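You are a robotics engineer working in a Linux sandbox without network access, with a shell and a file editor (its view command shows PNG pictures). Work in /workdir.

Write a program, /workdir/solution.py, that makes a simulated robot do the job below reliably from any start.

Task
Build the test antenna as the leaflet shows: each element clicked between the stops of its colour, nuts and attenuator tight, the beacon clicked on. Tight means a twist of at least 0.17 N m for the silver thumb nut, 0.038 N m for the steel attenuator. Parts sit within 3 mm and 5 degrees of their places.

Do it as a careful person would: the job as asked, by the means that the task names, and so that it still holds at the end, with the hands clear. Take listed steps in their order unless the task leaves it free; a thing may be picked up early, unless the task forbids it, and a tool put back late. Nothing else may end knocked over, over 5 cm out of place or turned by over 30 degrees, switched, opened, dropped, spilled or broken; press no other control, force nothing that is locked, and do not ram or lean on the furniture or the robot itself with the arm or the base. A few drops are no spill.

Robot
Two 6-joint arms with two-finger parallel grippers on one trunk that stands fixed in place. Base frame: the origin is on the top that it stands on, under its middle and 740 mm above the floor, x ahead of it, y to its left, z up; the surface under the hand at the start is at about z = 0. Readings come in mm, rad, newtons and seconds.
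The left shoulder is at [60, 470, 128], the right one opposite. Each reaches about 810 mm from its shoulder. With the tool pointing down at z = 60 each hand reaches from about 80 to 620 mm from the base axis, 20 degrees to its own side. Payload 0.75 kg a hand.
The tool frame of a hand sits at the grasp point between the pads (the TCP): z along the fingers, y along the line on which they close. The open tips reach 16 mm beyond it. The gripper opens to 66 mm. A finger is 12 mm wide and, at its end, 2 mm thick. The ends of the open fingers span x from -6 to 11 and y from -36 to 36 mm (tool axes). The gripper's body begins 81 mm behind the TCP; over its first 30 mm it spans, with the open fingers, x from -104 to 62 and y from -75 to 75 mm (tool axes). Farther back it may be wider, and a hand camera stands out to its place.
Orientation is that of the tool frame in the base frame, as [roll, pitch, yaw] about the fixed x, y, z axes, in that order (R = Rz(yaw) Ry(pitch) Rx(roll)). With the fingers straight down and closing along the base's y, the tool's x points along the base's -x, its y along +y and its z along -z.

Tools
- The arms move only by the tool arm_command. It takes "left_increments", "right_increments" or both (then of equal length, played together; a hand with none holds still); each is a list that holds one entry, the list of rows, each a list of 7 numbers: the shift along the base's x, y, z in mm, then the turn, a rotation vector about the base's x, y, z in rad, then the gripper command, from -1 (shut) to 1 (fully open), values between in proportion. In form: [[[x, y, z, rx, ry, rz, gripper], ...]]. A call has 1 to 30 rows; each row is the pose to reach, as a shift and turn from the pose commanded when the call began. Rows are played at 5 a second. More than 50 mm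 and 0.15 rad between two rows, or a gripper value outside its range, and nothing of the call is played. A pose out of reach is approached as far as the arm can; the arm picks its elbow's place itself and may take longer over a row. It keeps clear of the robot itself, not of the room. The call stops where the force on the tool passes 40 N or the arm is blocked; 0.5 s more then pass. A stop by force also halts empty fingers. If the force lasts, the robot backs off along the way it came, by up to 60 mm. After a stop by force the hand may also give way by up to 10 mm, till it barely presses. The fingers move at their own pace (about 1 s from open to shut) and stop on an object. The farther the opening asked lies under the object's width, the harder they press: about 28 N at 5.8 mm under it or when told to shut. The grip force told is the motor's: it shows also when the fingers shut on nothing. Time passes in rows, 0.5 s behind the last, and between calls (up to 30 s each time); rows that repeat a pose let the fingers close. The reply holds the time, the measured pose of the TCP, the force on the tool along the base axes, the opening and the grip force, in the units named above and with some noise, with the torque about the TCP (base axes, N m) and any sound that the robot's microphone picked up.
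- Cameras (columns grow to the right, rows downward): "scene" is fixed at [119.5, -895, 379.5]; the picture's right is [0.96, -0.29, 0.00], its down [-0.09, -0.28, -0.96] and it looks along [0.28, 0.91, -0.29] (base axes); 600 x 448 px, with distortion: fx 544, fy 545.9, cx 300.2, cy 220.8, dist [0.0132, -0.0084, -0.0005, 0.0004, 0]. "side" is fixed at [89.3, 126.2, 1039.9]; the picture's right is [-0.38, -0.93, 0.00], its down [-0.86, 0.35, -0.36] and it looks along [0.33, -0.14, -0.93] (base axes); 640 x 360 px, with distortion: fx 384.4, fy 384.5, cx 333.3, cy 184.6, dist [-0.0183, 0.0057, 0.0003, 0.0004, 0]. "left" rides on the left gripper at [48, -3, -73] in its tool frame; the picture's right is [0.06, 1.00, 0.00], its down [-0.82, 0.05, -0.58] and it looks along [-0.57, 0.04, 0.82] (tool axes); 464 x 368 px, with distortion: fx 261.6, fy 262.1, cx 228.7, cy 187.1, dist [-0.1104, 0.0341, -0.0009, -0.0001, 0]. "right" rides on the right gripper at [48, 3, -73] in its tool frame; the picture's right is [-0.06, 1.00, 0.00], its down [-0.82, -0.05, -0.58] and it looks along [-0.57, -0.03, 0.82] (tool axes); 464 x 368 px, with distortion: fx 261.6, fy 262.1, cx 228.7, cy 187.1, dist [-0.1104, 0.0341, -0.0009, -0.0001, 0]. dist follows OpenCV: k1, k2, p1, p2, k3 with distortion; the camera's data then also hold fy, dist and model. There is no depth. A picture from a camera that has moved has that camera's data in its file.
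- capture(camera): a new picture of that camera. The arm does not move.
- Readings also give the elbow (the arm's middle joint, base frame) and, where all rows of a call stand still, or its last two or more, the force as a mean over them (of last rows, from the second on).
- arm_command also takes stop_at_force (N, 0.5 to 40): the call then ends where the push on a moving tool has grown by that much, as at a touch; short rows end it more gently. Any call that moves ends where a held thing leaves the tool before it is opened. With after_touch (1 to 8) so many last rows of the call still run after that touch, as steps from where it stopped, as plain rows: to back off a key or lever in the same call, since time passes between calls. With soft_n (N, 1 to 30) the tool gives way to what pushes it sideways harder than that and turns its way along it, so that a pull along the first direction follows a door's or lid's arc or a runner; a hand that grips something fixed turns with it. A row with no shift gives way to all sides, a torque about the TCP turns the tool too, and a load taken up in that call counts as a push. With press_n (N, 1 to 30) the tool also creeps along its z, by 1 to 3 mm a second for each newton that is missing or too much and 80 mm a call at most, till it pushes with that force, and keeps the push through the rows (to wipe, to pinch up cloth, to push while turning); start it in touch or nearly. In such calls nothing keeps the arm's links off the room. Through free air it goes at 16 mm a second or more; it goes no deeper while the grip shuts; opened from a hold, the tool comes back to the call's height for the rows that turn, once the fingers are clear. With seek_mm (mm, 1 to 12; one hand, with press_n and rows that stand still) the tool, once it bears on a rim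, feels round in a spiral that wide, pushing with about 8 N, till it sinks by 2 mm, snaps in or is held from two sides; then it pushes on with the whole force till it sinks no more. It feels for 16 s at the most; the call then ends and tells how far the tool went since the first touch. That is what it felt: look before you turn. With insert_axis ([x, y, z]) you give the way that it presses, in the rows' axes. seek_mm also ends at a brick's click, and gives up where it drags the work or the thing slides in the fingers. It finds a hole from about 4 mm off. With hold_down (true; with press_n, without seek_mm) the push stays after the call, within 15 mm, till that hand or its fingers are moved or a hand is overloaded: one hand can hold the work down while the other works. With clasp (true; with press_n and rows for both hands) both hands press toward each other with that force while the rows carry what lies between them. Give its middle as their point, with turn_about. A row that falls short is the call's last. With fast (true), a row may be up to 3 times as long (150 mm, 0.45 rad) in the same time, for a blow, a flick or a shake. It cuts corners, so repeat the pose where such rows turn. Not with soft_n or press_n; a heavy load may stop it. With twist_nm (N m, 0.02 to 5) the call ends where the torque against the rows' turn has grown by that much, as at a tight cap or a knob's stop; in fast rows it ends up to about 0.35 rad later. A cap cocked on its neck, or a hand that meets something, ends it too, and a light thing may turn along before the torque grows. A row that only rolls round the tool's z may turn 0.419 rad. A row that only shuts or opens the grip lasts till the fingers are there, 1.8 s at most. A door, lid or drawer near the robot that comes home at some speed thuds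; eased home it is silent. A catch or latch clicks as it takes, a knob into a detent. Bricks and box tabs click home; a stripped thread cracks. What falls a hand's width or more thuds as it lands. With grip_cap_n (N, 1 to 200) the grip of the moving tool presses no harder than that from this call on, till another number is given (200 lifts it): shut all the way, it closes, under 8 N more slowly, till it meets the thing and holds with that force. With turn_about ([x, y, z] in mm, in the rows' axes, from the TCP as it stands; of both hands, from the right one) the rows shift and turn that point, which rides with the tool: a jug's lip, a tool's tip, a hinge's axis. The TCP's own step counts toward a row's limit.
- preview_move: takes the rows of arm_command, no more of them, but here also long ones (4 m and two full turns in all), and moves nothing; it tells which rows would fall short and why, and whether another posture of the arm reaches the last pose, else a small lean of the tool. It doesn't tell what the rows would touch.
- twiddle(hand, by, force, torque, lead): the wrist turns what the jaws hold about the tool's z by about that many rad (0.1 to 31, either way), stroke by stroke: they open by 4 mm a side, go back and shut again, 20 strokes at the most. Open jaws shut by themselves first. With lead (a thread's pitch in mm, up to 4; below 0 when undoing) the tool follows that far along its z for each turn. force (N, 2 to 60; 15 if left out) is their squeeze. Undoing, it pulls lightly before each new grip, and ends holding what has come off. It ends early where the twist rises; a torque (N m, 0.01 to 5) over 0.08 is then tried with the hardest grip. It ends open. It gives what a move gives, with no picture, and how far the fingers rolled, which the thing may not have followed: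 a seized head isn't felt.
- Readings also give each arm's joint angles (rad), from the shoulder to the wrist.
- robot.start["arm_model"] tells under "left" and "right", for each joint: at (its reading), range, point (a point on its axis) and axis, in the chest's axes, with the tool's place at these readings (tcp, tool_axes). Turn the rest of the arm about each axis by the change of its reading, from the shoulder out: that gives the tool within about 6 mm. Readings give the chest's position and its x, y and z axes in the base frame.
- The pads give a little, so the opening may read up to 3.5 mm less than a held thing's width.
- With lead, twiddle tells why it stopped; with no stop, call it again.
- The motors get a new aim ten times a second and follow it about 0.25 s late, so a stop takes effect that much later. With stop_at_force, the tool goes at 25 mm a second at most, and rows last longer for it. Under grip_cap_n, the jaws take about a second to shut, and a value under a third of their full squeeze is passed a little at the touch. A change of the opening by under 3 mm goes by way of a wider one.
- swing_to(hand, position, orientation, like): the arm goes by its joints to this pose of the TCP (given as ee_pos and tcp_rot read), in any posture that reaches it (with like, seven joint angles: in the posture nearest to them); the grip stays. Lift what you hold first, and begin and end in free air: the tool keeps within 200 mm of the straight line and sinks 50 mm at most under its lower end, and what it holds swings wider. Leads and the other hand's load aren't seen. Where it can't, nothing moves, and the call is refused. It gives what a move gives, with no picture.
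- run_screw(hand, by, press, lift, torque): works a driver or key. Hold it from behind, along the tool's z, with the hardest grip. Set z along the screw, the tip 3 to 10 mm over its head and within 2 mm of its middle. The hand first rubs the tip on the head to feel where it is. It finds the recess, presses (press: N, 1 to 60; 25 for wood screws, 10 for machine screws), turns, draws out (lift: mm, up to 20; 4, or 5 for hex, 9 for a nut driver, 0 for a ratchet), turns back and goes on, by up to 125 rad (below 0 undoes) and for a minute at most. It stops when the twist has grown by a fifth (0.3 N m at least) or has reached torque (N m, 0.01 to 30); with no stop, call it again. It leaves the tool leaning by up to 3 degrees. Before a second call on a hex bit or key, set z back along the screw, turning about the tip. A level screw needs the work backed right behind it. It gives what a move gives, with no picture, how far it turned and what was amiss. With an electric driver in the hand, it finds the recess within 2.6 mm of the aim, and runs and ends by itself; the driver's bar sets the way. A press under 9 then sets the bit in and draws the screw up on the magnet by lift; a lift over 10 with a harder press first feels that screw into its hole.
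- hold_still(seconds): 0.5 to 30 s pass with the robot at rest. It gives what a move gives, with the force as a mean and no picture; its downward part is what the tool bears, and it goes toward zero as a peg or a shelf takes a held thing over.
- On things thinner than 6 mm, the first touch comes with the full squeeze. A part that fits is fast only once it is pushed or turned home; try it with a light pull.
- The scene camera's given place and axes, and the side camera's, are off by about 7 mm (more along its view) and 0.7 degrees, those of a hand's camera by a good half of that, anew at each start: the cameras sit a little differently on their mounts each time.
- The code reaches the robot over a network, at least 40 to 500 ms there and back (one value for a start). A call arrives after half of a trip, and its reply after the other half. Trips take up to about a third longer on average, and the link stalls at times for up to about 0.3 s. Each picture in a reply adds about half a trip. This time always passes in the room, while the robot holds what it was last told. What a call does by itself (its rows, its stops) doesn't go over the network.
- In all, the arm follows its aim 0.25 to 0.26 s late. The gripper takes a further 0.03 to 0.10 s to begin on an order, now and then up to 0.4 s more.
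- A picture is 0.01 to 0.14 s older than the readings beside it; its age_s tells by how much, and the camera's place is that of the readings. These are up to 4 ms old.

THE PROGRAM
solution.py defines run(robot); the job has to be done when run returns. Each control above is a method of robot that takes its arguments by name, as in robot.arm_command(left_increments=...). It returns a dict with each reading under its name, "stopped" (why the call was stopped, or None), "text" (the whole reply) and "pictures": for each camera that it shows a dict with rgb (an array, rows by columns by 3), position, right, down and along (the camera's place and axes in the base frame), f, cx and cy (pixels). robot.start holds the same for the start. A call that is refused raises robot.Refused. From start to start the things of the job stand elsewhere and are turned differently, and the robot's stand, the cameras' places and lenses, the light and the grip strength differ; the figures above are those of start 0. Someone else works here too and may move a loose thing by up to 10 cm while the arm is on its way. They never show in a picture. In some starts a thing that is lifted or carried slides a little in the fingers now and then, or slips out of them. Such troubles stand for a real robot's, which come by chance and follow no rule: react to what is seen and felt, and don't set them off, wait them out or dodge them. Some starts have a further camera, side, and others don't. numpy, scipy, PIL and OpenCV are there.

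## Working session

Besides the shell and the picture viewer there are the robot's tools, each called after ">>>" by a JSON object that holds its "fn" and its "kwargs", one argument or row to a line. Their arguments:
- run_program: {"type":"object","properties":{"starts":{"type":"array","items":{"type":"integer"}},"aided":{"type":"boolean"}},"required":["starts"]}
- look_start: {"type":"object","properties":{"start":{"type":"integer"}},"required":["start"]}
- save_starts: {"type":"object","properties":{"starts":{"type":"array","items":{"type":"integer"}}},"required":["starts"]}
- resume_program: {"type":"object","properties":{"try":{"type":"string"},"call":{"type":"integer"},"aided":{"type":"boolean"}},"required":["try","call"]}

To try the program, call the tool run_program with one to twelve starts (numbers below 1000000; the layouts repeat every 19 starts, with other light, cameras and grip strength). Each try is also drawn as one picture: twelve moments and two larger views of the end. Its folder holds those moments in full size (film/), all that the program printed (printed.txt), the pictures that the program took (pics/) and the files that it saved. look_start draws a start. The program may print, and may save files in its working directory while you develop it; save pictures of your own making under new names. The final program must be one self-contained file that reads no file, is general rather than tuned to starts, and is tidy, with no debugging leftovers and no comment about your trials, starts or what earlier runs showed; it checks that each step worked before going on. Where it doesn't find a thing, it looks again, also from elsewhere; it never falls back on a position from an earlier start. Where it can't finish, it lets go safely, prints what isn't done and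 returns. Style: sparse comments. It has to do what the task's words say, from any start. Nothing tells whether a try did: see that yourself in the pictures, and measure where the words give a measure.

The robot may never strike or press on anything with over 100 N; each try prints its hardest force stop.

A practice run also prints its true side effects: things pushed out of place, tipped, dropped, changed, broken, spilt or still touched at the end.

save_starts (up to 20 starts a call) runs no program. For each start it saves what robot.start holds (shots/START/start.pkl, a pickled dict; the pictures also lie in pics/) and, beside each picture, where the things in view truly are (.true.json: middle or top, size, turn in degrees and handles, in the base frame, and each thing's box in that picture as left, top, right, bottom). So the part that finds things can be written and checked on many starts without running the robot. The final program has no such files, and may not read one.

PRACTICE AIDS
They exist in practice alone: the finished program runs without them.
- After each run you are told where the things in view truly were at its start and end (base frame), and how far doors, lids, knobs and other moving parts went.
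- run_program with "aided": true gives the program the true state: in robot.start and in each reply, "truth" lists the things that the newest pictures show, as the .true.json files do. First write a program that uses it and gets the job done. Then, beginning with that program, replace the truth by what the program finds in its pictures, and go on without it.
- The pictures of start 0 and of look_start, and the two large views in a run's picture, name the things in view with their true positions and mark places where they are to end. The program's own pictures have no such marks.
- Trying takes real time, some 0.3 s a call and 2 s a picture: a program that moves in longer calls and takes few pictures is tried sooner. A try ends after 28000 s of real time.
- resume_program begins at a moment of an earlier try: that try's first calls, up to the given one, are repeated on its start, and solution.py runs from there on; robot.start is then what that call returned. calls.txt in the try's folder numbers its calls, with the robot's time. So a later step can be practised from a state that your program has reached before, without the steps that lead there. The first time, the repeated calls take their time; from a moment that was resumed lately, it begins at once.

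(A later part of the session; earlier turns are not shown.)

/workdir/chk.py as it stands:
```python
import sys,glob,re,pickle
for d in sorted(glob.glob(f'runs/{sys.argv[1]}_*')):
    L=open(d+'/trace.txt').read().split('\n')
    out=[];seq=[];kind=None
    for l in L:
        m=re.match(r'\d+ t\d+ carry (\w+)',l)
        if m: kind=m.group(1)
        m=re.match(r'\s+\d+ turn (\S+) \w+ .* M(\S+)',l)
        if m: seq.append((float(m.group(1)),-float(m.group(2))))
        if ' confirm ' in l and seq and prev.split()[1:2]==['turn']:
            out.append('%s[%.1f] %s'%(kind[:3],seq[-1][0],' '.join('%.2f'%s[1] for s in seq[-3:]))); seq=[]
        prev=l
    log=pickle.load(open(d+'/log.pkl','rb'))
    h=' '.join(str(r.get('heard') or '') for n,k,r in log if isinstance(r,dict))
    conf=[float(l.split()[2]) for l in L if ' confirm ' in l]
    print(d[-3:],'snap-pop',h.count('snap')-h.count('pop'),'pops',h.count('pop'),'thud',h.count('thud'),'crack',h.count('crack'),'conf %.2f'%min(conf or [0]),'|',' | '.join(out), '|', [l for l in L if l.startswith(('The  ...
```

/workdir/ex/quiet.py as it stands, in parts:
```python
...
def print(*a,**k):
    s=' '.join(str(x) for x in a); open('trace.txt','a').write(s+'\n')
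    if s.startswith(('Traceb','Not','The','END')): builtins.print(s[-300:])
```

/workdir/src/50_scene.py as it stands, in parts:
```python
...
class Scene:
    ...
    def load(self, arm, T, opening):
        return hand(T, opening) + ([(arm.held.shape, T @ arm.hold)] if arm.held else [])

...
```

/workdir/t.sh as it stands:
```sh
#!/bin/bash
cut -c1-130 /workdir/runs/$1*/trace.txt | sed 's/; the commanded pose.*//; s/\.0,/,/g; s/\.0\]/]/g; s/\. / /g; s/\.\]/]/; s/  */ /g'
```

>>> {"fn": "run_program", "kwargs": {
  "starts": [285,286,287,288,289,290,291,292,293,294,295,296]
}}

```text
start 285: the program ran to its end; ended at 1451 s after 849 calls; force stops 0; side effects: none; picture: runs/049_start285/film.png
truly, at the start (base frame, mm): aluminium boom middle [273.0, -60.0, 24.0], turned -90.0 degrees; black post middle [468.0, 127.0, 31.0], turned 162.0 degrees; cream bush middle [273.0, 290.0, 14.0], turned 176.0 degrees; black post middle [448.0, -60.0, 31.0], turned -137.0 degrees; cream bush middle [610.0, -321.0, 6.0], turned 44.0 degrees; silver thumb nut middle [295.0, 176.0, 15.0], turned -90.0 degrees; silver thumb nut middle [295.0, -296.0, 15.0], turned -90.0 degrees; black reflector middle [463.0, -347.0, 24.0], turned -14.0 degrees; white dipole middle [518.0, 189.0, 22.0], turned 84.0 degrees; brown director middle [381.0, -306.0, 24.0], turned -103.0 degrees; red director middle [210.0, 56.0, 20.0], turned -79.0 degrees; orange director middle [229.0, -251.0, 24.0], turned -150.0 degrees; yellow director middle [498.0, 270.0, 19.0], turned -57.0 degrees; green director middle [187.0, -155.0, 16.0], turned -145.0 degrees; blue director middle [316.0, 224.0, 24.0], turned -134.0 degrees; purple director middle [505.0, 61.0, 20.0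], turned -57.0 degrees
truly, at the end (base frame, mm): aluminium boom middle [365.0, -60.0, 89.0], turned -90.0 degrees; black post middle [365.0, 116.0, 45.0], turned 145.0 degrees; cream bush middle [365.0, 117.0, 74.0], turned 88.0 degrees; black post middle [365.0, -236.0, 45.0], turned -2.0 degrees; cream bush middle [365.0, -235.0, 74.0], turned 118.0 degrees; silver thumb nut middle [365.0, 116.0, 102.0], turned -1.0 degrees; silver thumb nut middle [365.0, -236.0, 102.0], turned -85.0 degrees; black reflector middle [365.0, 78.0, 102.0], turned 89.0 degrees; white dipole middle [365.0, 42.0, 105.0], turned 90.0 degrees; brown director middle [365.0, 4.0, 102.0], turned 91.0 degrees; red director middle [365.0, -30.0, 102.0], turned 89.0 degrees; orange director middle [365.0, -64.0, 102.0], turned -90.0 degrees; yellow director middle [365.0, -98.0, 102.0], turned 91.0 degrees; green director middle [365.0, -132.0, 102.0], turned 89.0 degrees; blue director middle [365.0, -166.0, 102.0], turned 91.0 degrees; purple director middle [365.0, -200.0, 102.0], turned 89.0 degrees
The antenna is built.
END real 2783 calls 849 t1451 cpu 183

start 286: the program ran to its end; ended at 1725 s after 860 calls; force stops 0; side effects: none; picture: runs/049_start286/film.png
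truly, at the start (base frame, mm): aluminium boom middle [273.0, 40.0, 24.0], turned -90.0 degrees; black post middle [154.0, 259.0, 23.0], turned 96.0 degrees; cream bush middle [237.0, 255.0, 14.0], turned -11.0 degrees; black post middle [502.0, 107.0, 23.0], turned -18.0 degrees; cream bush middle [323.0, -303.0, 14.0], turned -79.0 degrees; silver thumb nut middle [295.0, 276.0, 15.0], turned -90.0 degrees; silver thumb nut middle [295.0, -196.0, 15.0], turned -90.0 degrees; black reflector middle [206.0, -213.0, 16.0], turned 121.0 degrees; white dipole middle [192.0, 312.0, 20.0], turned 70.0 degrees; brown director middle [516.0, -263.0, 16.0], turned 17.0 degrees; red director middle [205.0, 65.0, 16.0], turned -7.0 degrees; orange director middle [473.0, -259.0, 24.0], turned -15.0 degrees; yellow director middle [363.0, 282.0, 24.0], turned -156.0 degrees; green director middle [502.0, -24.0, 16.0], turned 172.0 degrees; blue director middle [500.0, 355.0, 16.0], turned 171.0 degrees; purple director middle [365.0, 393.0, 24.0], turned 167.0 degrees
truly, at the end (base frame, mm): aluminium boom middle [365.0, 40.0, 89.0], turned -90.0 degrees; black post middle [365.0, 216.0, 45.0], turned -129.0 degrees; cream bush middle [366.0, 216.0, 74.0], turned 94.0 degrees; black post middle [365.0, -136.0, 45.0], turned -158.0 degrees; cream bush middle [366.0, -136.0, 74.0], turned -3.0 degrees; silver thumb nut middle [365.0, 216.0, 102.0], turned -64.0 degrees; silver thumb nut middle [366.0, -136.0, 102.0], turned 128.0 degrees; black reflector middle [365.0, 178.0, 102.0], turned 89.0 degrees; white dipole middle [365.0, 142.0, 105.0], turned 90.0 degrees; brown director middle [365.0, 104.0, 102.0], turned 91.0 degrees; red director middle [365.0, 70.0,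 102.0], turned -91.0 degrees; orange director middle [365.0, 36.0, 102.0], turned 91.0 degrees; yellow director middle [365.0, 2.0, 102.0], turned -88.0 degrees; green director middle [365.0, -32.0, 102.0], turned 91.0 degrees; blue director middle [365.0, -66.0, 102.0], turned -91.0 degrees; purple director middle [365.0, -100.0, 102.0], turned 89.0 degrees
The antenna is built.
END real 3224 calls 860 t1725 cpu 202

start 287: the program ran to its end; ended at 1985 s after 955 calls; force stops 0; side effects: none; picture: runs/049_start287/film.png
truly, at the start (base frame, mm): aluminium boom middle [273.0, -110.0, 24.0], turned -90.0 degrees; black post middle [168.0, 3.0, 23.0], turned 12.0 degrees; cream bush middle [113.0, -44.0, 6.0], turned -111.0 degrees; black post middle [382.0, -352.0, 31.0], turned 123.0 degrees; cream bush middle [131.0, -154.0, 6.0], turned -127.0 degrees; silver thumb nut middle [306.0, 114.0, 15.0], turned -136.0 degrees; silver thumb nut middle [295.0, -346.0, 15.0], turned -90.0 degrees; black reflector middle [434.0, -460.0, 24.0], turned 66.0 degrees; white dipole middle [196.0, 234.0, 20.0], turned -22.0 degrees; brown director middle [499.0, -278.0, 20.0], turned -82.0 degrees; red director middle [529.0, 154.0, 16.0], turned 10.0 degrees; orange director middle [500.0, -397.0, 16.0], turned -176.0 degrees; yellow director middle [194.0, 143.0, 16.0], turned 7.0 degrees; green director middle [236.0, -424.0, 24.0], turned 1.0 degrees; blue director middle [359.0, 253.0, 24.0], turned -115.0 degrees; purple director middle [240.0, 126.0, 24.0], turned 34.0 degrees
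truly, at the end (base frame, mm): aluminium boom middle [365.0, -111.0, 89.0], turned -90.0 degrees; black post middle [366.0, 66.0, 45.0], turned -83.0 degrees; cream bush middle [365.0, 66.0, 74.0], turned -66.0 degrees; black post middle [364.0, -287.0, 45.0], turned 141.0 degrees; cream bush middle [365.0, -286.0, 74.0], turned -173.0 degrees; silver thumb nut middle [365.0, 66.0, 102.0], turned -5.0 degrees; silver thumb nut middle [365.0, -286.0, 102.0], turned -116.0 degrees; black reflector middle [365.0, 27.0, 102.0], turned 91.0 degrees; white dipole middle [242.0, -95.0, 22.0], turned -173.0 degrees; brown director middle [365.0, -47.0, 102.0], turned -90.0 degrees; red director middle [365.0, -81.0, 102.0], turned 91.0 degrees; orange director middle [365.0, -115.0, 102.0], turned 92.0 degrees; yellow director middle [365.0, -149.0, 102.0], turned -89.0 degrees; green director middle [365.0, -183.0, 102.0], turned -88.0 degrees; blue director middle [365.0, -217.0, 102.0], turned 92.0 degrees; purple director middle [365.0, -251.0, 102.0], turned -90.0 degrees
Not done: white element, attenuator, beacon
END real 3659 calls 955 t1985 cpu 717

start 288: the program ran to its end; ended at 1954 s after 911 calls; force stops 0; side effects: none; picture: runs/049_start288/film.png
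truly, at the start (base frame, mm): aluminium boom middle [273.0, -60.0, 24.0], turned -90.0 degrees; black post middle [191.0, 93.0, 23.0], turned 42.0 degrees; cream bush middle [678.0, 201.0, 6.0], turned -173.0 degrees; black post middle [127.0, -220.0, 23.0], turned -174.0 degrees; cream bush middle [237.0, -152.0, 14.0], turned 30.0 degrees; silver thumb nut middle [295.0, 176.0, 15.0], turned -90.0 degrees; silver thumb nut middle [309.0, -281.0, 15.0], turned -2.0 degrees; black reflector middle [514.0, -408.0, 16.0], turned 107.0 degrees; white dipole middle [503.0, 210.0, 20.0], turned 78.0 degrees; brown director middle [261.0, -346.0, 24.0], turned -57.0 degrees; red director middle [482.0, 7.0, 24.0], turned 19.0 degrees; orange director middle [452.0, -208.0, 24.0], turned 18.0 degrees; yellow director middle [247.0, 191.0, 24.0], turned 37.0 degrees; green director middle [187.0, -360.0, 16.0], turned -129.0 degrees; blue director middle [186.0, 179.0, 16.0], turned -6.0 degrees; purple director middle [406.0, 282.0, 24.0], turned -51.0 degrees
truly, at the end (base frame, mm): aluminium boom middle [365.0, -61.0, 89.0], turned -90.0 degrees; black post middle [366.0, 115.0, 45.0], turned 158.0 degrees; cream bush middle [366.0, 115.0, 74.0], turned 97.0 degrees; black post middle [365.0, -236.0, 45.0], turned 51.0 degrees; cream bush middle [365.0, -236.0, 74.0], turned 17.0 degrees; silver thumb nut middle [366.0, 116.0, 102.0], turned 77.0 degrees; silver thumb nut middle [365.0, -236.0, 102.0], turned 79.0 degrees; black reflector middle [366.0, 77.0, 102.0], turned -90.0 degrees; white dipole middle [366.0, 41.0, 105.0], turned -90.0 degrees; brown director middle [366.0, 3.0, 102.0], turned 88.0 degrees; red director middle [365.0, -31.0, 102.0],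 turned 90.0 degrees; orange director middle [365.0, -65.0, 102.0], turned -90.0 degrees; yellow director middle [365.0, -99.0, 102.0], turned -89.0 degrees; green director middle [365.0, -133.0, 102.0], turned -89.0 degrees; blue director middle [365.0, -167.0, 102.0], turned -89.0 degrees; purple director middle [364.0, -201.0, 102.0], turned -92.0 degrees
The antenna is built.
END real 3584 calls 911 t1954 cpu 322

start 289: the program ran to its end; ended at 1405 s after 801 calls; force stops 0; side effects: none; picture: runs/049_start289/film.png
truly, at the start (base frame, mm): aluminium boom middle [273.0, -60.0, 24.0], turned -90.0 degrees; black post middle [470.0, 70.0, 31.0], turned -128.0 degrees; cream bush middle [425.0, 176.0, 14.0], turned -27.0 degrees; black post middle [161.0, -41.0, 23.0], turned -150.0 degrees; cream bush middle [238.0, -133.0, 14.0], turned 8.0 degrees; silver thumb nut middle [312.0, 173.0, 15.0], turned -63.0 degrees; silver thumb nut middle [295.0, -296.0, 15.0], turned -90.0 degrees; black reflector middle [503.0, -344.0, 16.0], turned -95.0 degrees; white dipole middle [508.0, 267.0, 22.0], turned 130.0 degrees; brown director middle [339.0, -360.0, 24.0], turned 120.0 degrees; red director middle [194.0, 153.0, 7.0], turned -25.0 degrees; orange director middle [508.0, -415.0, 16.0], turned -114.0 degrees; yellow director middle [194.0, 235.0, 16.0], turned -150.0 degrees; green director middle [203.0, -318.0, 16.0], turned -149.0 degrees; blue director middle [530.0, 188.0, 16.0], turned 101.0 degrees; purple director middle [212.0, -15.0, 20.0], turned 140.0 degrees
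truly, at the end (base frame, mm): aluminium boom middle [365.0, -60.0, 89.0], turned -90.0 degrees; black post middle [366.0, 116.0, 45.0], turned -113.0 degrees; cream bush middle [366.0, 116.0, 74.0], turned 168.0 degrees; black post middle [365.0, -237.0, 45.0], turned 170.0 degrees; cream bush middle [365.0, -236.0, 74.0], turned 37.0 degrees; silver thumb nut middle [366.0, 116.0, 102.0], turned -3.0 degrees; silver thumb nut middle [365.0, -236.0, 102.0], turned -88.0 degrees; black reflector middle [366.0, 78.0, 102.0], turned -90.0 degrees; white dipole middle [365.0, 42.0, 105.0], turned 90.0 degrees; brown director middle [365.0, 4.0, 102.0], turned -90.0 degrees; red director middle [365.0, -30.0, 102.0], turned 90.0 degrees; orange director middle [365.0, -64.0, 102.0], turned -90.0 degrees; yellow director middle [365.0, -98.0, 102.0], turned -90.0 degrees; green director middle [365.0, -132.0, 102.0], turned 89.0 degrees; blue director middle [365.0, -166.0, 102.0], turned 91.0 degrees; purple director middle [365.0, -200.0, 102.0], turned -89.0 degrees
The antenna is built.
END real 3090 calls 801 t1405 cpu 305

start 290: the program ran to its end; ended at 1447 s after 771 calls; force stops 0; side effects: none; picture: runs/049_start290/film.png
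truly, at the start (base frame, mm): aluminium boom middle [273.0, -10.0, 24.0], turned -90.0 degrees; black post middle [626.0, 288.0, 23.0], turned -82.0 degrees; cream bush middle [472.0, 168.0, 14.0], turned -106.0 degrees; black post middle [466.0, -300.0, 31.0], turned 178.0 degrees; cream bush middle [150.0, -213.0, 6.0], turned 148.0 degrees; silver thumb nut middle [312.0, 144.0, 15.0], turned -1.0 degrees; silver thumb nut middle [305.0, -256.0, 15.0], turned 76.0 degrees; black reflector middle [177.0, -287.0, 16.0], turned -173.0 degrees; white dipole middle [499.0, 260.0, 20.0], turned -13.0 degrees; brown director middle [389.0, -351.0, 24.0], turned 36.0 degrees; red director middle [190.0, 338.0, 16.0], turned -171.0 degrees; orange director middle [496.0, -124.0, 16.0], turned -168.0 degrees; yellow director middle [185.0, 208.0, 16.0], turned -39.0 degrees; green director middle [166.0, -154.0, 16.0], turned 165.0 degrees; blue director middle [240.0, 293.0, 24.0], turned -106.0 degrees; purple director middle [182.0, 126.0, 16.0], turned 167.0 degrees
truly, at the end (base frame, mm): aluminium boom middle [364.0, -11.0, 89.0], turned -90.0 degrees; black post middle [366.0, 165.0, 45.0], turned -6.0 degrees; cream bush middle [366.0, 166.0, 74.0], turned 28.0 degrees; black post middle [365.0, -186.0, 45.0], turned 177.0 degrees; cream bush middle [364.0, -186.0, 74.0], turned -138.0 degrees; silver thumb nut middle [365.0, 166.0, 102.0], turned -157.0 degrees; silver thumb nut middle [365.0, -186.0, 102.0], turned 67.0 degrees; black reflector middle [364.0, 127.0, 102.0], turned -89.0 degrees; white dipole middle [364.0, 91.0, 105.0], turned 90.0 degrees; brown director middle [364.0, 53.0, 102.0], turned 89.0 degrees; red director middle [364.0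, 19.0, 102.0], turned 91.0 degrees; orange director middle [364.0, -15.0, 102.0], turned -91.0 degrees; yellow director middle [364.0, -49.0, 102.0], turned -90.0 degrees; green director middle [364.0, -83.0, 102.0], turned -91.0 degrees; blue director middle [364.0, -117.0, 102.0], turned -91.0 degrees; purple director middle [364.0, -151.0, 102.0], turned 88.0 degrees
The antenna is built.
END real 2667 calls 771 t1446 cpu 157

start 291: the program ran to its end; ended at 1634 s after 857 calls; force stops 0; side effects: none; picture: runs/049_start291/film.png
truly, at the start (base frame, mm): aluminium boom middle [273.0, -60.0, 24.0], turned -90.0 degrees; black post middle [383.0, 188.0, 31.0], turned 33.0 degrees; cream bush middle [490.0, 72.0, 12.0], turned 86.0 degrees; black post middle [159.0, -71.0, 23.0], turned 126.0 degrees; cream bush middle [139.0, -26.0, 6.0], turned 15.0 degrees; silver thumb nut middle [295.0, 176.0, 15.0], turned -90.0 degrees; silver thumb nut middle [295.0, -296.0, 15.0], turned -90.0 degrees; black reflector middle [207.0, -269.0, 16.0], turned 107.0 degrees; white dipole middle [199.0, 240.0, 20.0], turned -26.0 degrees; brown director middle [375.0, -333.0, 24.0], turned -89.0 degrees; red director middle [258.0, 231.0, 24.0], turned 26.0 degrees; orange director middle [184.0, -320.0, 16.0], turned 94.0 degrees; yellow director middle [501.0, 275.0, 16.0], turned 92.0 degrees; green director middle [507.0, -65.0, 7.0], turned -140.0 degrees; blue director middle [200.0, 82.0, 16.0], turned -116.0 degrees; purple director middle [466.0, 194.0, 24.0], turned 123.0 degrees
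truly, at the end (base frame, mm): aluminium boom middle [365.0, -60.0, 89.0], turned -90.0 degrees; black post middle [365.0, 116.0, 45.0], turned -74.0 degrees; cream bush middle [366.0, 116.0, 74.0], turned 133.0 degrees; black post middle [365.0, -236.0, 45.0], turned -159.0 degrees; cream bush middle [364.0, -236.0, 74.0], turned -45.0 degrees; silver thumb nut middle [365.0, 116.0, 102.0], turned 113.0 degrees; silver thumb nut middle [365.0, -236.0, 102.0], turned -54.0 degrees; black reflector middle [365.0, 78.0, 102.0], turned -89.0 degrees; white dipole middle [365.0, 42.0, 105.0], turned -90.0 degrees; brown director middle [365.0, 4.0, 102.0], turned 91.0 degrees; red director middle [365.0, -30.0, 102.0], turned -90.0 degrees; orange director middle [365.0, -64.0, 102.0], turned -90.0 degrees; yellow director middle [365.0, -98.0, 102.0], turned 90.0 degrees; green director middle [365.0, -132.0, 102.0], turned 90.0 degrees; blue director middle [364.0, -166.0, 102.0], turned -89.0 degrees; purple director middle [364.0, -200.0, 102.0], turned 91.0 degrees
The antenna is built.
END real 3312 calls 857 t1634 cpu 312

start 292: the program ran to its end; ended at 999 s after 522 calls; force stops 0; side effects: none; picture: runs/049_start292/film.png
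truly, at the start (base frame, mm): aluminium boom middle [273.0, -60.0, 24.0], turned -90.0 degrees; black post middle [478.0, 35.0, 31.0], turned -81.0 degrees; cream bush middle [165.0, 141.0, 6.0], turned -122.0 degrees; black post middle [191.0, -326.0, 23.0], turned -44.0 degrees; cream bush middle [462.0, -185.0, 14.0], turned -178.0 degrees; silver thumb nut middle [299.0, 158.0, 15.0], turned 11.0 degrees; silver thumb nut middle [280.0, -282.0, 15.0], turned 87.0 degrees; black reflector middle [529.0, -331.0, 16.0], turned -115.0 degrees; white dipole middle [418.0, 284.0, 28.0], turned 125.0 degrees; brown director middle [185.0, -397.0, 16.0], turned -147.0 degrees; red director middle [183.0, 183.0, 7.0], turned 49.0 degrees; orange director middle [175.0, -252.0, 16.0], turned 60.0 degrees; yellow director middle [508.0, 206.0, 16.0], turned -91.0 degrees; green director middle [421.0, -317.0, 24.0], turned 171.0 degrees; blue director middle [349.0, 221.0, 24.0], turned -44.0 degrees; purple director middle [207.0, 289.0, 16.0], turned 36.0 degrees
truly, at the end (base frame, mm): aluminium boom middle [365.0, -60.0, 89.0], turned -90.0 degrees; black post middle [366.0, 115.0, 45.0], turned -156.0 degrees; cream bush middle [365.0, 115.0, 74.0], turned -160.0 degrees; black post middle [365.0, -236.0, 45.0], turned -164.0 degrees; cream bush middle [364.0, -236.0, 74.0], turned -44.0 degrees; silver thumb nut middle [366.0, 115.0, 102.0], turned -97.0 degrees; silver thumb nut middle [365.0, -237.0, 102.0], turned -17.0 degrees; black reflector middle [366.0, 78.0, 102.0], turned 90.0 degrees; white dipole middle [366.0, 42.0, 105.0], turned -90.0 degrees; brown director middle [185.0, -397.0, 16.0], turned -147.0 degrees; red director middle [183.0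, 183.0, 7.0], turned 49.0 degrees; orange director middle [175.0, -252.0, 16.0], turned 60.0 degrees; yellow director middle [508.0, 206.0, 16.0], turned -91.0 degrees; green director middle [421.0, -317.0, 24.0], turned 171.0 degrees; blue director middle [349.0, 221.0, 24.0], turned -44.0 degrees; purple director middle [207.0, 289.0, 16.0], turned 36.0 degrees
Not done: brown element, red element, orange element, yellow element, green element, blue element, purple element, attenuator, beacon
END real 2432 calls 522 t999 cpu 377

start 293: the program ran to its end; ended at 1575 s after 834 calls; force stops 0; side effects: none; picture: runs/049_start293/film.png
truly, at the start (base frame, mm): aluminium boom middle [273.0, 40.0, 24.0], turned -90.0 degrees; black post middle [306.0, 98.0, 31.0], turned -174.0 degrees; cream bush middle [369.0, 400.0, 14.0], turned -16.0 degrees; black post middle [235.0, -238.0, 31.0], turned -72.0 degrees; cream bush middle [163.0, -291.0, 6.0], turned -170.0 degrees; silver thumb nut middle [293.0, 292.0, 15.0], turned 25.0 degrees; silver thumb nut middle [279.0, -180.0, 15.0], turned 126.0 degrees; black reflector middle [404.0, -218.0, 24.0], turned -20.0 degrees; white dipole middle [521.0, 324.0, 20.0], turned -16.0 degrees; brown director middle [530.0, -286.0, 16.0], turned -141.0 degrees; red director middle [209.0, 141.0, 16.0], turned 76.0 degrees; orange director middle [433.0, -78.0, 24.0], turned -26.0 degrees; yellow director middle [198.0, 191.0, 16.0], turned 71.0 degrees; green director middle [177.0, -148.0, 16.0], turned -45.0 degrees; blue director middle [510.0, 192.0, 7.0], turned -174.0 degrees; purple director middle [413.0, 330.0, 24.0], turned 121.0 degrees
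truly, at the end (base frame, mm): aluminium boom middle [365.0, 40.0, 89.0], turned -90.0 degrees; black post middle [366.0, 216.0, 45.0], turned -173.0 degrees; cream bush middle [366.0, 215.0, 74.0], turned 25.0 degrees; black post middle [364.0, -136.0, 45.0], turned 154.0 degrees; cream bush middle [365.0, -136.0, 74.0], turned -81.0 degrees; silver thumb nut middle [365.0, 216.0, 102.0], turned -11.0 degrees; silver thumb nut middle [365.0, -136.0, 102.0], turned -28.0 degrees; black reflector middle [366.0, 178.0, 102.0], turned -91.0 degrees; white dipole middle [366.0, 142.0, 105.0], turned -90.0 degrees; brown director middle [365.0, 104.0, 102.0], turned -90.0 degrees; red director middle [365.0, 70.0, 102.0], turned -92.0 degrees; orange director middle [365.0, 36.0, 102.0], turned -89.0 degrees; yellow director middle [365.0, 2.0, 102.0], turned -89.0 degrees; green director middle [365.0, -32.0, 102.0], turned 89.0 degrees; blue director middle [365.0, -66.0, 102.0], turned 91.0 degrees; purple director middle [365.0, -100.0, 102.0], turned -90.0 degrees
The antenna is built.
END real 3154 calls 834 t1575 cpu 313

start 294: the program ran to its end; ended at 1329 s after 759 calls; force stops 0; side effects: none; picture: runs/049_start294/film.png
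truly, at the start (base frame, mm): aluminium boom middle [273.0, 40.0, 24.0], turned -90.0 degrees; black post middle [65.0, 266.0, 23.0], turned -78.0 degrees; cream bush middle [179.0, 72.0, 6.0], turned 116.0 degrees; black post middle [142.0, -125.0, 23.0], turned -91.0 degrees; cream bush middle [416.0, -325.0, 14.0], turned -87.0 degrees; silver thumb nut middle [306.0, 122.0, 15.0], turned 176.0 degrees; silver thumb nut middle [295.0, -196.0, 15.0], turned -90.0 degrees; black reflector middle [484.0, -255.0, 24.0], turned -24.0 degrees; white dipole middle [440.0, 330.0, 28.0], turned -171.0 degrees; brown director middle [211.0, -71.0, 20.0], turned -97.0 degrees; red director middle [491.0, 230.0, 20.0], turned -89.0 degrees; orange director middle [477.0, 53.0, 24.0], turned -18.0 degrees; yellow director middle [518.0, 342.0, 16.0], turned 95.0 degrees; green director middle [445.0, -139.0, 24.0], turned 75.0 degrees; blue director middle [176.0, 258.0, 16.0], turned 150.0 degrees; purple director middle [240.0, 220.0, 24.0], turned 171.0 degrees
truly, at the end (base frame, mm): aluminium boom middle [365.0, 40.0, 89.0], turned -90.0 degrees; black post middle [364.0, 217.0, 45.0], turned -31.0 degrees; cream bush middle [365.0, 217.0, 74.0], turned 149.0 degrees; black post middle [366.0, -135.0, 45.0], turned 121.0 degrees; cream bush middle [366.0, -134.0, 74.0], turned 124.0 degrees; silver thumb nut middle [365.0, 217.0, 102.0], turned 79.0 degrees; silver thumb nut middle [366.0, -135.0, 102.0], turned 147.0 degrees; black reflector middle [365.0, 178.0, 102.0], turned 90.0 degrees; white dipole middle [365.0, 142.0, 105.0], turned -90.0 degrees; brown director middle [365.0, 104.0, 102.0], turned 91.0 degrees; red director middle [365.0, 70.0, 102.0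], turned -89.0 degrees; orange director middle [365.0, 36.0, 102.0], turned 92.0 degrees; yellow director middle [365.0, 2.0, 102.0], turned -89.0 degrees; green director middle [365.0, -32.0, 102.0], turned 89.0 degrees; blue director middle [365.0, -66.0, 102.0], turned -90.0 degrees; purple director middle [365.0, -100.0, 102.0], turned -90.0 degrees
The antenna is built.
END real 2660 calls 759 t1329 cpu 179

start 295: the program ran to its end; ended at 1441 s after 839 calls; force stops 0; side effects: none; picture: runs/049_start295/film.png
truly, at the start (base frame, mm): aluminium boom middle [215.0, -14.0, 17.0], turned 104.0 degrees; black post middle [441.0, 66.0, 31.0], turned 104.0 degrees; cream bush middle [441.0, -46.0, 14.0], turned 31.0 degrees; black post middle [385.0, -287.0, 31.0], turned -29.0 degrees; cream bush middle [476.0, -277.0, 14.0], turned 29.0 degrees; silver thumb nut middle [295.0, 176.0, 15.0], turned -90.0 degrees; silver thumb nut middle [277.0, -279.0, 15.0], turned -95.0 degrees; black reflector middle [305.0, -424.0, 24.0], turned -86.0 degrees; white dipole middle [352.0, 286.0, 28.0], turned -27.0 degrees; brown director middle [337.0, -335.0, 24.0], turned 84.0 degrees; red director middle [346.0, 199.0, 24.0], turned 175.0 degrees; orange director middle [234.0, -379.0, 24.0], turned 178.0 degrees; yellow director middle [407.0, 260.0, 25.0], turned 0.0 degrees; green director middle [192.0, -357.0, 16.0], turned -4.0 degrees; blue director middle [169.0, 236.0, 16.0], turned 170.0 degrees; purple director middle [513.0, 206.0, 16.0], turned -59.0 degrees
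truly, at the end (base frame, mm): aluminium boom middle [365.0, -61.0, 89.0], turned -90.0 degrees; black post middle [366.0, 115.0, 45.0], turned 98.0 degrees; cream bush middle [366.0, 115.0, 74.0], turned -2.0 degrees; black post middle [366.0, -237.0, 45.0], turned -112.0 degrees; cream bush middle [365.0, -237.0, 74.0], turned 80.0 degrees; silver thumb nut middle [366.0, 115.0, 102.0], turned -73.0 degrees; silver thumb nut middle [366.0, -237.0, 102.0], turned -79.0 degrees; black reflector middle [365.0, 77.0, 102.0], turned 90.0 degrees; white dipole middle [365.0, 41.0, 105.0], turned -90.0 degrees; brown director middle [365.0, 3.0, 102.0], turned -90.0 degrees; red director middle [365.0, -31.0, 102.0], turned -90.0 degrees; orange director middle [365.0, -65.0, 102.0], turned -92.0 degrees; yellow director middle [365.0, -99.0, 102.0], turned 91.0 degrees; green director middle [365.0, -133.0, 102.0], turned 89.0 degrees; blue director middle [365.0, -167.0, 102.0], turned 92.0 degrees; purple director middle [365.0, -201.0, 102.0], turned 91.0 degrees
The antenna is built.
END real 3041 calls 839 t1441 cpu 257

start 296: the program ran to its end; ended at 1606 s after 889 calls; force stops 0; side effects: none; picture: runs/049_start296/film.png
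truly, at the start (base frame, mm): aluminium boom middle [225.0, -52.0, 18.0], turned 113.0 degrees; black post middle [507.0, -30.0, 15.0], turned 85.0 degrees; cream bush middle [360.0, 176.0, 14.0], turned -90.0 degrees; black post middle [348.0, -360.0, 31.0], turned 148.0 degrees; cream bush middle [567.0, -337.0, 6.0], turned -178.0 degrees; silver thumb nut middle [295.0, 176.0, 15.0], turned -90.0 degrees; silver thumb nut middle [315.0, -249.0, 15.0], turned 173.0 degrees; black reflector middle [431.0, -201.0, 24.0], turned 11.0 degrees; white dipole middle [523.0, 215.0, 20.0], turned -47.0 degrees; brown director middle [531.0, -409.0, 16.0], turned -157.0 degrees; red director middle [407.0, 225.0, 24.0], turned -71.0 degrees; orange director middle [509.0, -261.0, 7.0], turned 165.0 degrees; yellow director middle [461.0, 294.0, 24.0], turned -75.0 degrees; green director middle [186.0, -359.0, 16.0], turned -1.0 degrees; blue director middle [423.0, 54.0, 24.0], turned -2.0 degrees; purple director middle [238.0, 179.0, 24.0], turned -127.0 degrees
truly, at the end (base frame, mm): aluminium boom middle [364.0, -61.0, 89.0], turned -90.0 degrees; black post middle [365.0, 115.0, 45.0], turned 173.0 degrees; cream bush middle [365.0, 115.0, 74.0], turned 34.0 degrees; black post middle [365.0, -235.0, 45.0], turned -152.0 degrees; cream bush middle [364.0, -236.0, 74.0], turned -41.0 degrees; silver thumb nut middle [365.0, 116.0, 102.0], turned -3.0 degrees; silver thumb nut middle [365.0, -236.0, 102.0], turned -106.0 degrees; black reflector middle [364.0, 77.0, 102.0], turned -90.0 degrees; white dipole middle [364.0, 41.0, 105.0], turned -90.0 degrees; brown director middle [364.0, 3.0, 102.0], turned -90.0 degrees; red director middle [364.0, -31.0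, 102.0], turned 91.0 degrees; orange director middle [364.0, -65.0, 102.0], turned 90.0 degrees; yellow director middle [364.0, -99.0, 102.0], turned 91.0 degrees; green director middle [364.0, -133.0, 102.0], turned 91.0 degrees; blue director middle [364.0, -167.0, 102.0], turned 91.0 degrees; purple director middle [364.0, -201.0, 102.0], turned -89.0 degrees
The antenna is built.
END real 3066 calls 889 t1606 cpu 263
```

```bash
cd /workdir; python3 chk.py 049 | cut -c1-200; ./t.sh 049_start292 | tail -32 | cut -c1-150; echo; ./t.sh 049_start287 | grep -A75 "carry attenuator True" | cut -c1-150
```

```text
285 snap-pop 10 pops 2 thud 0 crack 0 conf 0.68 | nut[0.2] 0.16 0.23 0.28 | nut[-1.1] 0.16 0.24 0.29 | att[0.7] 0.01 0.09 0.12 | ['The antenna is built.']
286 snap-pop 10 pops 1 thud 0 crack 0 conf 0.79 | nut[-1.2] 0.19 0.23 0.32 | nut[0.0] 0.16 0.25 0.36 | att[0.6] 0.06 0.09 0.15 | ['The antenna is built.']
287 snap-pop 8 pops 3 thud 0 crack 0 conf 0.77 | nut[0.3] 0.17 0.25 0.28 | nut[-1.4] 0.01 0.24 0.30 | ['Not done: white element, attenuator, beacon']
288 snap-pop 10 pops 3 thud 0 crack 0 conf 0.78 | nut[-2.5] 0.22 0.35 0.25 | nut[0.2] 0.18 0.26 0.31 | att[0.7] 0.04 0.09 0.12 | ['The antenna is built.']
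289 snap-pop 10 pops 1 thud 0 crack 0 conf 0.71 | nut[-0.9] -0.02 0.24 0.39 | nut[-0.4] 0.21 0.31 0.32 | att[0.6] 0.09 0.10 0.15 | ['The antenna is built.']
290 snap-pop 10 pops 1 thud 0 crack 0 conf 0.70 | nut[-0.2] 0.16 0.27 0.33 | nut[-0.1] 0.21 0.30 0.36 | att[0.5] 0.07 0.14 0.25 | ['The antenna is built.']
291 snap-pop 10 pops 1 thud 0 crack 0 conf 0.62 | nut[-1.8] 0.11 0.37 0.44 | nut[-1.4] 0.19 0.22 0.28 | att[0.6] 0.10 0.08 0.21 | ['The antenna is built.']
292 snap-pop 2 pops 0 thud 0 crack 0 conf 0.76 | nut[0.1] 0.19 0.32 0.30 | nut[0.1] 0.19 0.28 0.32 | ['Not done: brown element, red element, orange element, yellow element, green element, blue element
293 snap-pop 10 pops 2 thud 0 crack 0 conf 0.75 | nut[-0.1] 0.13 0.26 0.27 | nut[-1.4] 0.20 0.27 0.36 | att[0.4] 0.08 0.10 0.20 | ['The antenna is built.']
294 snap-pop 10 pops 0 thud 0 crack 0 conf 0.73 | nut[-1.2] 0.18 0.26 0.33 | nut[-0.4] 0.14 0.28 0.35 | att[0.6] 0.04 0.07 0.19 | ['The antenna is built.']
295 snap-pop 10 pops 2 thud 0 crack 0 conf 0.71 | nut[-1.4] 0.20 0.26 0.38 | nut[-1.5] 0.12 0.34 0.40 | att[0.3] 0.08 0.14 0.12 | ['The antenna is built.']
296 snap-pop 10 pops 3 thud 0 crack 0 conf 0.72 | nut[0.2] 0.14 0.22 0.25 | nut[0.1] 0.20 0.25 0.35 | att[0.7] 0.01 0.10 0.11 | ['The antenna is built.']
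481 t878 carry brown True right p12 c4.5/2.5 o18 [ 184 -337 19] [365 64 106.]
 483 sight 0.76 -0.5,-0,0.0 r -0.1,0,-0.1
Trouble: the hand fell short of its aim
485 t889 carry brown True right p12 c4.6/2.5 o18 [ 183 -337 19] [365 64 106.]
 487 sight 0.77 0.2,0,0.0 r 0,0,0.1
Trouble: the hand fell short of its aim
489 t902 carry brown True right p12 c4.6/2.5 o18 [ 183 -337 19] [365 64 106.]
 491 sight 0.76 0.1,-0.1,-0.0 r 0.1,-0,-0.3
Trouble: the hand fell short of its aim
493 t915 carry brown True right p12 c4.6/2.5 o18 [ 184 -338 19] [365 64 106.]
 495 sight 0.78 0.1,0.1,-0.1 r -0,-0,-0.0
Trouble: the hand fell short of its aim
497 t927 carry brown True right p12 c4.5/2.5 o18 [ 184 -338 19] [365 64 106.]
 499 sight 0.76 -0.2,0,-0.0 r -0,-0,0.2
Trouble: the hand fell short of its aim
501 t936 carry brown True right p12 c4.6/2.5 o18 [ 183 -337 19] [365 64 106.]
 503 sight 0.79 0.2,-0.1,0.1 r 0,-0,-0.0
Trouble: the hand fell short of its aim
505 t950 carry brown True right p12 c4.6/2.5 o18 [ 184 -338 19] [365 64 106.]
 507 sight 0.77 -0.2,0.1,-0.0 r 0.1,0,0.1
Trouble: the hand fell short of its aim
509 t962 carry brown True right p12 c4.7/2.5 o18 [ 183 -337 19] [365 64 106.]
 511 sight 0.76 0.2,-0,0.1 r -0,-0,0.3
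Trouble: the hand fell short of its aim
513 t973 carry brown True right p12 c4.7/2.5 o18 [ 184 -337 19] [365 64 106.]
 515 sight 0.78 0,-0.1,0.0 r -0.1,0,-0.2
Trouble: the hand fell short of its aim
517 t983 carry brown True right p12 c4.6/2.5 o18 [ 184 -338 19] [365 64 106.]
 519 sight 0.78 -0.1,0.4,0.1 r -0,0,-0.0
Trouble: the hand fell short of its aim
Not done: brown element, red element, orange element, yellow element, green element, blue element, purple element, attenuator, bea
END real 2432 calls 522 t999 cpu 377

604 t1024 carry attenuator True right p0 c1.9/1.1 o18 [453 60 18] [368 102 130.]
 607 sight 0.66 0.7,-0,-0.0 r 0,0.2,0.0
 609 sight 0.60 -0.5,0.9,0.0 r 0.1,-0,0.0
 614 grip 0.2,-0.3,3.4 F -6,-6,-0 M-0.01 q-2.35 g 12.5 snap
 617 hold 0.92 0.1,-0.1,-0.8 r -0.6,0.1,-0.1
 617 aim 0.90 0,-0.8,-0.0 r 0,-0.1,0.1
 618 over -0.2,0.3,11.4 F -10,-14,-6 M-0.03 q-2.18 g 12.5 snap
 619 lower 3 -0.1,0.1,2.0 F 12,18,5 M-0.01 q-2.18 g 12.5 
 620 bear 4 -0,0.3,1.9 F 4,5,13 M-0.01 q-2.19 g 12.5 
 625 centred -0.4,0.3,0.4 F -5,-6,-5 M0.01 q-0.61 g 24.0 
 HEARD 627 pop
 627 turn 21.3 False -0.2,1.4,7.5 F 0,-1,-0 M-0.02 q2.16 g 13.9 pop
Trouble: an element came loose
 632 sight 0.85 0.1,-0.7,0.0 r -0,-0.2,-1.5
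 638 grip -0.2,-0.2,0.6 F 1,-1,-0 M0.03 q-2.18 g 21.2 popsnap
 HEARD 639 pop
 639 lower 0 -0.1,-0.1,0.1 F -7,-11,-0 M-0.01 q-2.18 g 21.2 pop
 640 bear 4 -0.1,0,0.0 F -5,-6,4 M0.03 q-2.18 g 21.2 popsnap
 643 confirm 0.85 -0,-0.9,-0.1 r -0.2,-0.4,-1.4
 645 sight 0.71 -0,-0.5,1.2 r -0.1,-0,0.0
 649 centred -0.1,0.3,-1.7 F 7,9,4 M-0.02 q-0.61 g 23.2 
 652 turn 17.9 False -0.2,0.7,11.9 F -0,-2,0 M-0.04 q2.80 g 13.3 
 660 centred 0.3,-0.3,-0.7 F 12,18,4 M0.02 q-0.61 g 23.2 
 663 turn 14.5 False -0.4,-0.6,6.5 F 8,12,3 M-0.05 q2.79 g 13.4 
 671 centred 0.3,-0.1,0.7 F 2,2,4 M0.00 q-0.62 g 23.8 
 674 turn 11.1 False -0.4,-0.2,9.8 F -4,-7,0 M-0.06 q2.79 g 13.8 
 676 centred -0.4,0.2,-1.7 F 1,1,1 M0.03 q-0.61 g 24.0 
 679 turn 7.7 False -0,0.7,8.8 F 0,0,-1 M0.00 q2.79 g 13.1 
 691 centred 0.2,0.4,-0.1 F -7,-8,-4 M-0.03 q-0.62 g 23.6 
 694 turn 4.3 False 0.2,1.5,12.2 F -11,-14,-1 M0.02 q2.79 g 14.0 
 706 centred 1.4,1.2,9.7 F -3,-6,-5 M-0.00 q-0.61 g 24.1 
Trouble: the fingers didn't shut on the attenuator as they should
 713 in place 0.75 [365 101 119] T0
 715 sight 0.68 0.1,0.5,0.7 r -0,0.1,0.0
 729 centred 0.9,0.1,-4.3 F -1,-2,-4 M0.00 q-0.61 g 23.8 
 HEARD 731 pop
 731 turn 1.5 False 0.8,3,10.3 F -8,-13,0 M0.00 q2.18 g 14.0 pop
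Trouble: an element came loose
 736 sight 0.53 -1.4,0.3,-1.5 r -0,-0.2,1.3
Trouble: the hand fell short of its aim
 741 sight 0.22 0.3,-0.2,-0.7 r -0,-0.1,-0.5
Trouble: the white element is no longer where it was
 746 in place 0.21 [364 99 93] T3
 762 found white 0.56 [325 108 27] T110
762 t1329 carry white False right p90 c6.1/0.5 o20 [324 107 25] [151 -37 10.]
 766 sight 0.54 0.9,0.4,-0.0 r 2,-1.3,-1.5
 768 sight 0.53 -0.2,-0.1,0.4 r -1.2,-0.5,-0.8
Trouble: the fingers didn't shut on the white element as they should
 790 found white 0.56 [321 111 30] T113
790 t1442 carry white False right p90 c8.6/1.1 o14 [320 110 28] [274 2 18.]
 793 sight 0.42 0.9,0.1,-0.2 r 0.5,1.2,0.8
 795 sight 0.39 0.6,0.6,-0.6 r 0.4,-1,-0.7
Trouble: the fingers didn't shut on the white element as they should
 815 found white 0.58 [317 113 27] T110
815 t1547 carry white False left p90 c6.3/0.5 o20 [317 111 25] [272 230 18.]
 817 sight 0.52 -0.6,0.3,0.3 r 1.5,1.2,0.0
 819 sight 0.51 0.1,-0.3,0.6 r -0.2,-2.1,-1.6
Trouble: the fingers didn't shut on the white element as they should
 838 found white 0.54 [313 114 27] T111
838 t1639 carry white False left p90 c9.5/0.5 o20 [313 111 29] [183 271 14.]
 841 sight 0.55 -0.4,0.4,0.1 r 0.8,0.4,-0.4
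 843 sight 0.52 0.4,-1.1,0.6 r -1.4,-1.8,-1.2
Trouble: the fingers didn't shut on the white element as they should
 865 found white 0.60 [314 113 29] T113
865 t1722 carry white False left p90 c11.1/0.5 o20 [314 111 30] [270 238 22.]
 869 sight 0.52 -0.6,0.8,-0.0 r -0,-1.1,0.2
 871 sight 0.48 0.2,-0.3,0.2 r -1.9,-2.8,-1.0
 876 grip 1.5,0.7,1.2 F -0,3,1 M-0.03 q-0.79 g 23.6 snap
 879 hold 0.23 -2.9,0.3,-2.9 r 2,-12.5,-0.7
Trouble: the white element doesn't sit right in the fingers
 882 hold 0.21 -3,0.4,-3.4 r 2.5,-12.2,-1.0
Trouble: the white element doesn't sit right in the fingers
 898 found white 0.00 [390 76 23] T15
 938 found white 0.60 [270 46 27] T111
938 t1942 carry white False right p90 c2.1/1.0 o18 [269 46 25] [277 17 18.]
 940 sight 0.58 1.8,0.9,-0.1 r 2.1,-3.1,-0.5
```

```bash
cd /workdir && grep -H "Trouble\|STOP\|thud$" runs/049_*/trace.txt | grep -v "came loose" | grep "Trouble\|STOP\|HEARD" | sed 's/runs.049_start//; s/.trace.txt//' | cut -c1-130 | uniq -c
```

```text
      1 285:Trouble: the purple element is no longer where it was
      1 286:Trouble: the green element doesn't go on
      1 286:Trouble: something is in the way of the fingers at the beacon
      1 287:Trouble: the fingers didn't shut on the attenuator as they should
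      1 287:Trouble: the hand fell short of its aim
      1 287:Trouble: the white element is no longer where it was
      4 287:Trouble: the fingers didn't shut on the white element as they should
      2 287:Trouble: the white element doesn't sit right in the fingers
      1 287:Trouble: the white element is no longer where it was
      1 288:Trouble: the white element is no longer where it was
      1 288:Trouble: the attenuator is no longer where it was
      1 291:Trouble: the white element is no longer where it was
      1 291:Trouble: the beacon is no longer where it was
     16 292:Trouble: the hand fell short of its aim
      1 293:Trouble: the bush is no longer where it was
      1 294:Trouble: the white element is no longer where it was
      1 294:Trouble: the hand fell short of its aim
      1 295:Trouble: the bush is no longer where it was
      1 296:Trouble: the post is no longer where it was
```

```bash
cd /workdir && cat lg.py; python3 - <<'E'
import pickle,numpy as np
np.set_printoptions(precision=2,suppress=True,linewidth=200)
L=pickle.load(open('runs/049_start292/log.pkl','rb'))
for i in range(480,486):
    n,k,r=L[i]
    print(i+1,n,{a:(np.array(b)[0][[0,-1]] if 'incr' in a else b) for a,b in k.items()})
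    if 'right_ee_pos' in r: print('    ',r['right_ee_pos'],r['right_tcp_rot'],r['right_joint angles'],r['right_contact_force'],r['stopped'])
    if i==483: print(r['text'][:900])
E
```

```text
import pickle,sys,glob,numpy as np
np.set_printoptions(precision=1,suppress=True)
L=pickle.load(open(glob.glob(f'/workdir/runs/{sys.argv[1]}*/log.pkl')[0],'rb')); n0=int(sys.argv[4]) if len(sys.argv)>4 else 0; A='left'
for i,(n,k,r) in enumerate(L):
    if n=='arm_command': A='left' if 'left_increments' in k else 'right'
    if not int(sys.argv[2])<=i+1+n0<=int(sys.argv[3]): continue
    if n=='capture': print(i+1+n0,'pic'); continue
    rows=np.array(k[A+'_increments'][0]) if n=='arm_command' else np.zeros((1,7))
    ex={a:str(v)[:70] for a,v in r.items() if a not in('text','truth','time_s','chest position','chest axes') and not a.startswith(('left_','right_','stopped in')) and 'allow a turn' not in a and v}
    print(i+1+n0,'%.1f'%r['time_s'],A[0],len(rows),rows[-1,:3],'%.0f°'%np.degrees(np.linalg.norm(rows[-1,3:6])),'|',*r[A+'_ee_pos'],'F',*[round(x) for x in r[A+'_contact_force']],'M',r[A+'_moment'][2],'g',r[A+'_finger_gap'],r[A+'_grasp_force'],[a[:50]+v for a,v in ex.items()] or '')
481 arm_command {'right_increments': array([[  2.85,  -1.32,  10.81,   0.  ,  -0.01,  -0.  ,  -0.04],
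       [  8.26, -10.69,  60.36,   0.  ,  -0.01,   0.01,  -0.04]])}
     [190.9, -411.2, 134.7] [3.079, 0.276, -0.996] [0.115, -0.585, 0.0, 2.442, 0.218, 1.468, -2.08] [-0.4, 0.9, -5.1] None
482 arm_command {'right_increments': array([[ -3.66,   7.  , -36.95,   0.  ,   0.03,  -0.01,  -0.04],
       [ -6.41,  10.8 , -67.34,  -0.  ,   0.01,  -0.02,  -0.04]])}
     [188.3, -400.1, 74.5] [3.087, 0.265, -1.009] [0.187, -0.492, 0.0, 2.601, 0.243, 1.194, -2.061] [1.5, -0.9, 4.3] None
483 capture {'camera': 'right'}
484 arm_command {'right_increments': array([[ -0.74,   0.9 , -10.79,   0.  ,  -0.01,   0.01,  -0.04],
       [ -1.33,   1.8 , -21.51,  -0.  ,  -0.01,   0.01,  -0.04]])}
     [188.5, -399.7, 71.9] [3.089, 0.264, -1.009] [0.192, -0.489, 0.0, 2.606, 0.243, 1.18, -2.059] [1.8, -0.4, 3.4] None
time_s: 887.5
left_ee_pos: [360.7, 373.1, 228.5]
left_tcp_rot: [-3.059, 0.047, 2.831]
left_contact_force: [0.4, -0.6, 0.6]
left_moment: [0.02, 0.02, -0.02]
left_finger_gap: 65.8
left_grasp_force: 0.2
left_joint angles: [0.26, -0.173, 0.0, 1.765, 0.084, 1.508, -0.058]
left_elbow: [69.6, 469.0, 432.6]
right_ee_pos: [188.5, -399.7, 71.9]
right_tcp_rot: [3.089, 0.264, -1.009]
right_contact_force: [1.8, -0.4, 3.4]
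right_moment: [-0.01, 0.16, 0.08]
right_finger_gap: 31.9
right_grasp_force: 0.0
right_joint angles: [0.192, -0.489, 0.0, 2.606, 0.243, 1.18, -2.059]
right_elbow: [-26.3, -486.3, 422.4]
right hand out of reach, approached as far as the arm can: row 1 (row 1: the arm would meet the robot's body; short by 8.0 mm and 0.017 rad)
right joints allow a turn about the tool's z of: [0.0, 0.0]
chest position: [-0.1, 0.0, 127.8]
chest axes: [[1.0, 0.0, 0.0], [0.0, 1.0, 0.0], [0.0, 0.0, 1.0]]
485 arm_command {'right_increments': array([[ 2.91, -1.28, 10.79,  0.  , -0.01, -0.  , -0.04],
       [ 5.54, -6.04, 35.68,  0.  , -0.01,  0.  , -0.04]])}
     [188.6, -406.3, 100.3] [3.079, 0.271, -1.004] [0.152, -0.541, 0.0, 2.536, 0.227, 1.323, -2.072] [-1.0, 1.9, -6.3] None
486 arm_command {'right_increments': array([[ -6.89,   3.48, -29.18,  -0.  ,   0.02,   0.01,  -0.04],
       [ -7.01,   4.24, -34.6 ,  -0.  ,   0.01,   0.01,  -0.04]])}
     [186.7, -404.3, 79.8] [3.086, 0.262, -1.004] [0.171, -0.515, 0.0, 2.594, 0.232, 1.225, -2.072] [0.3, -1.9, 4.2] None
```

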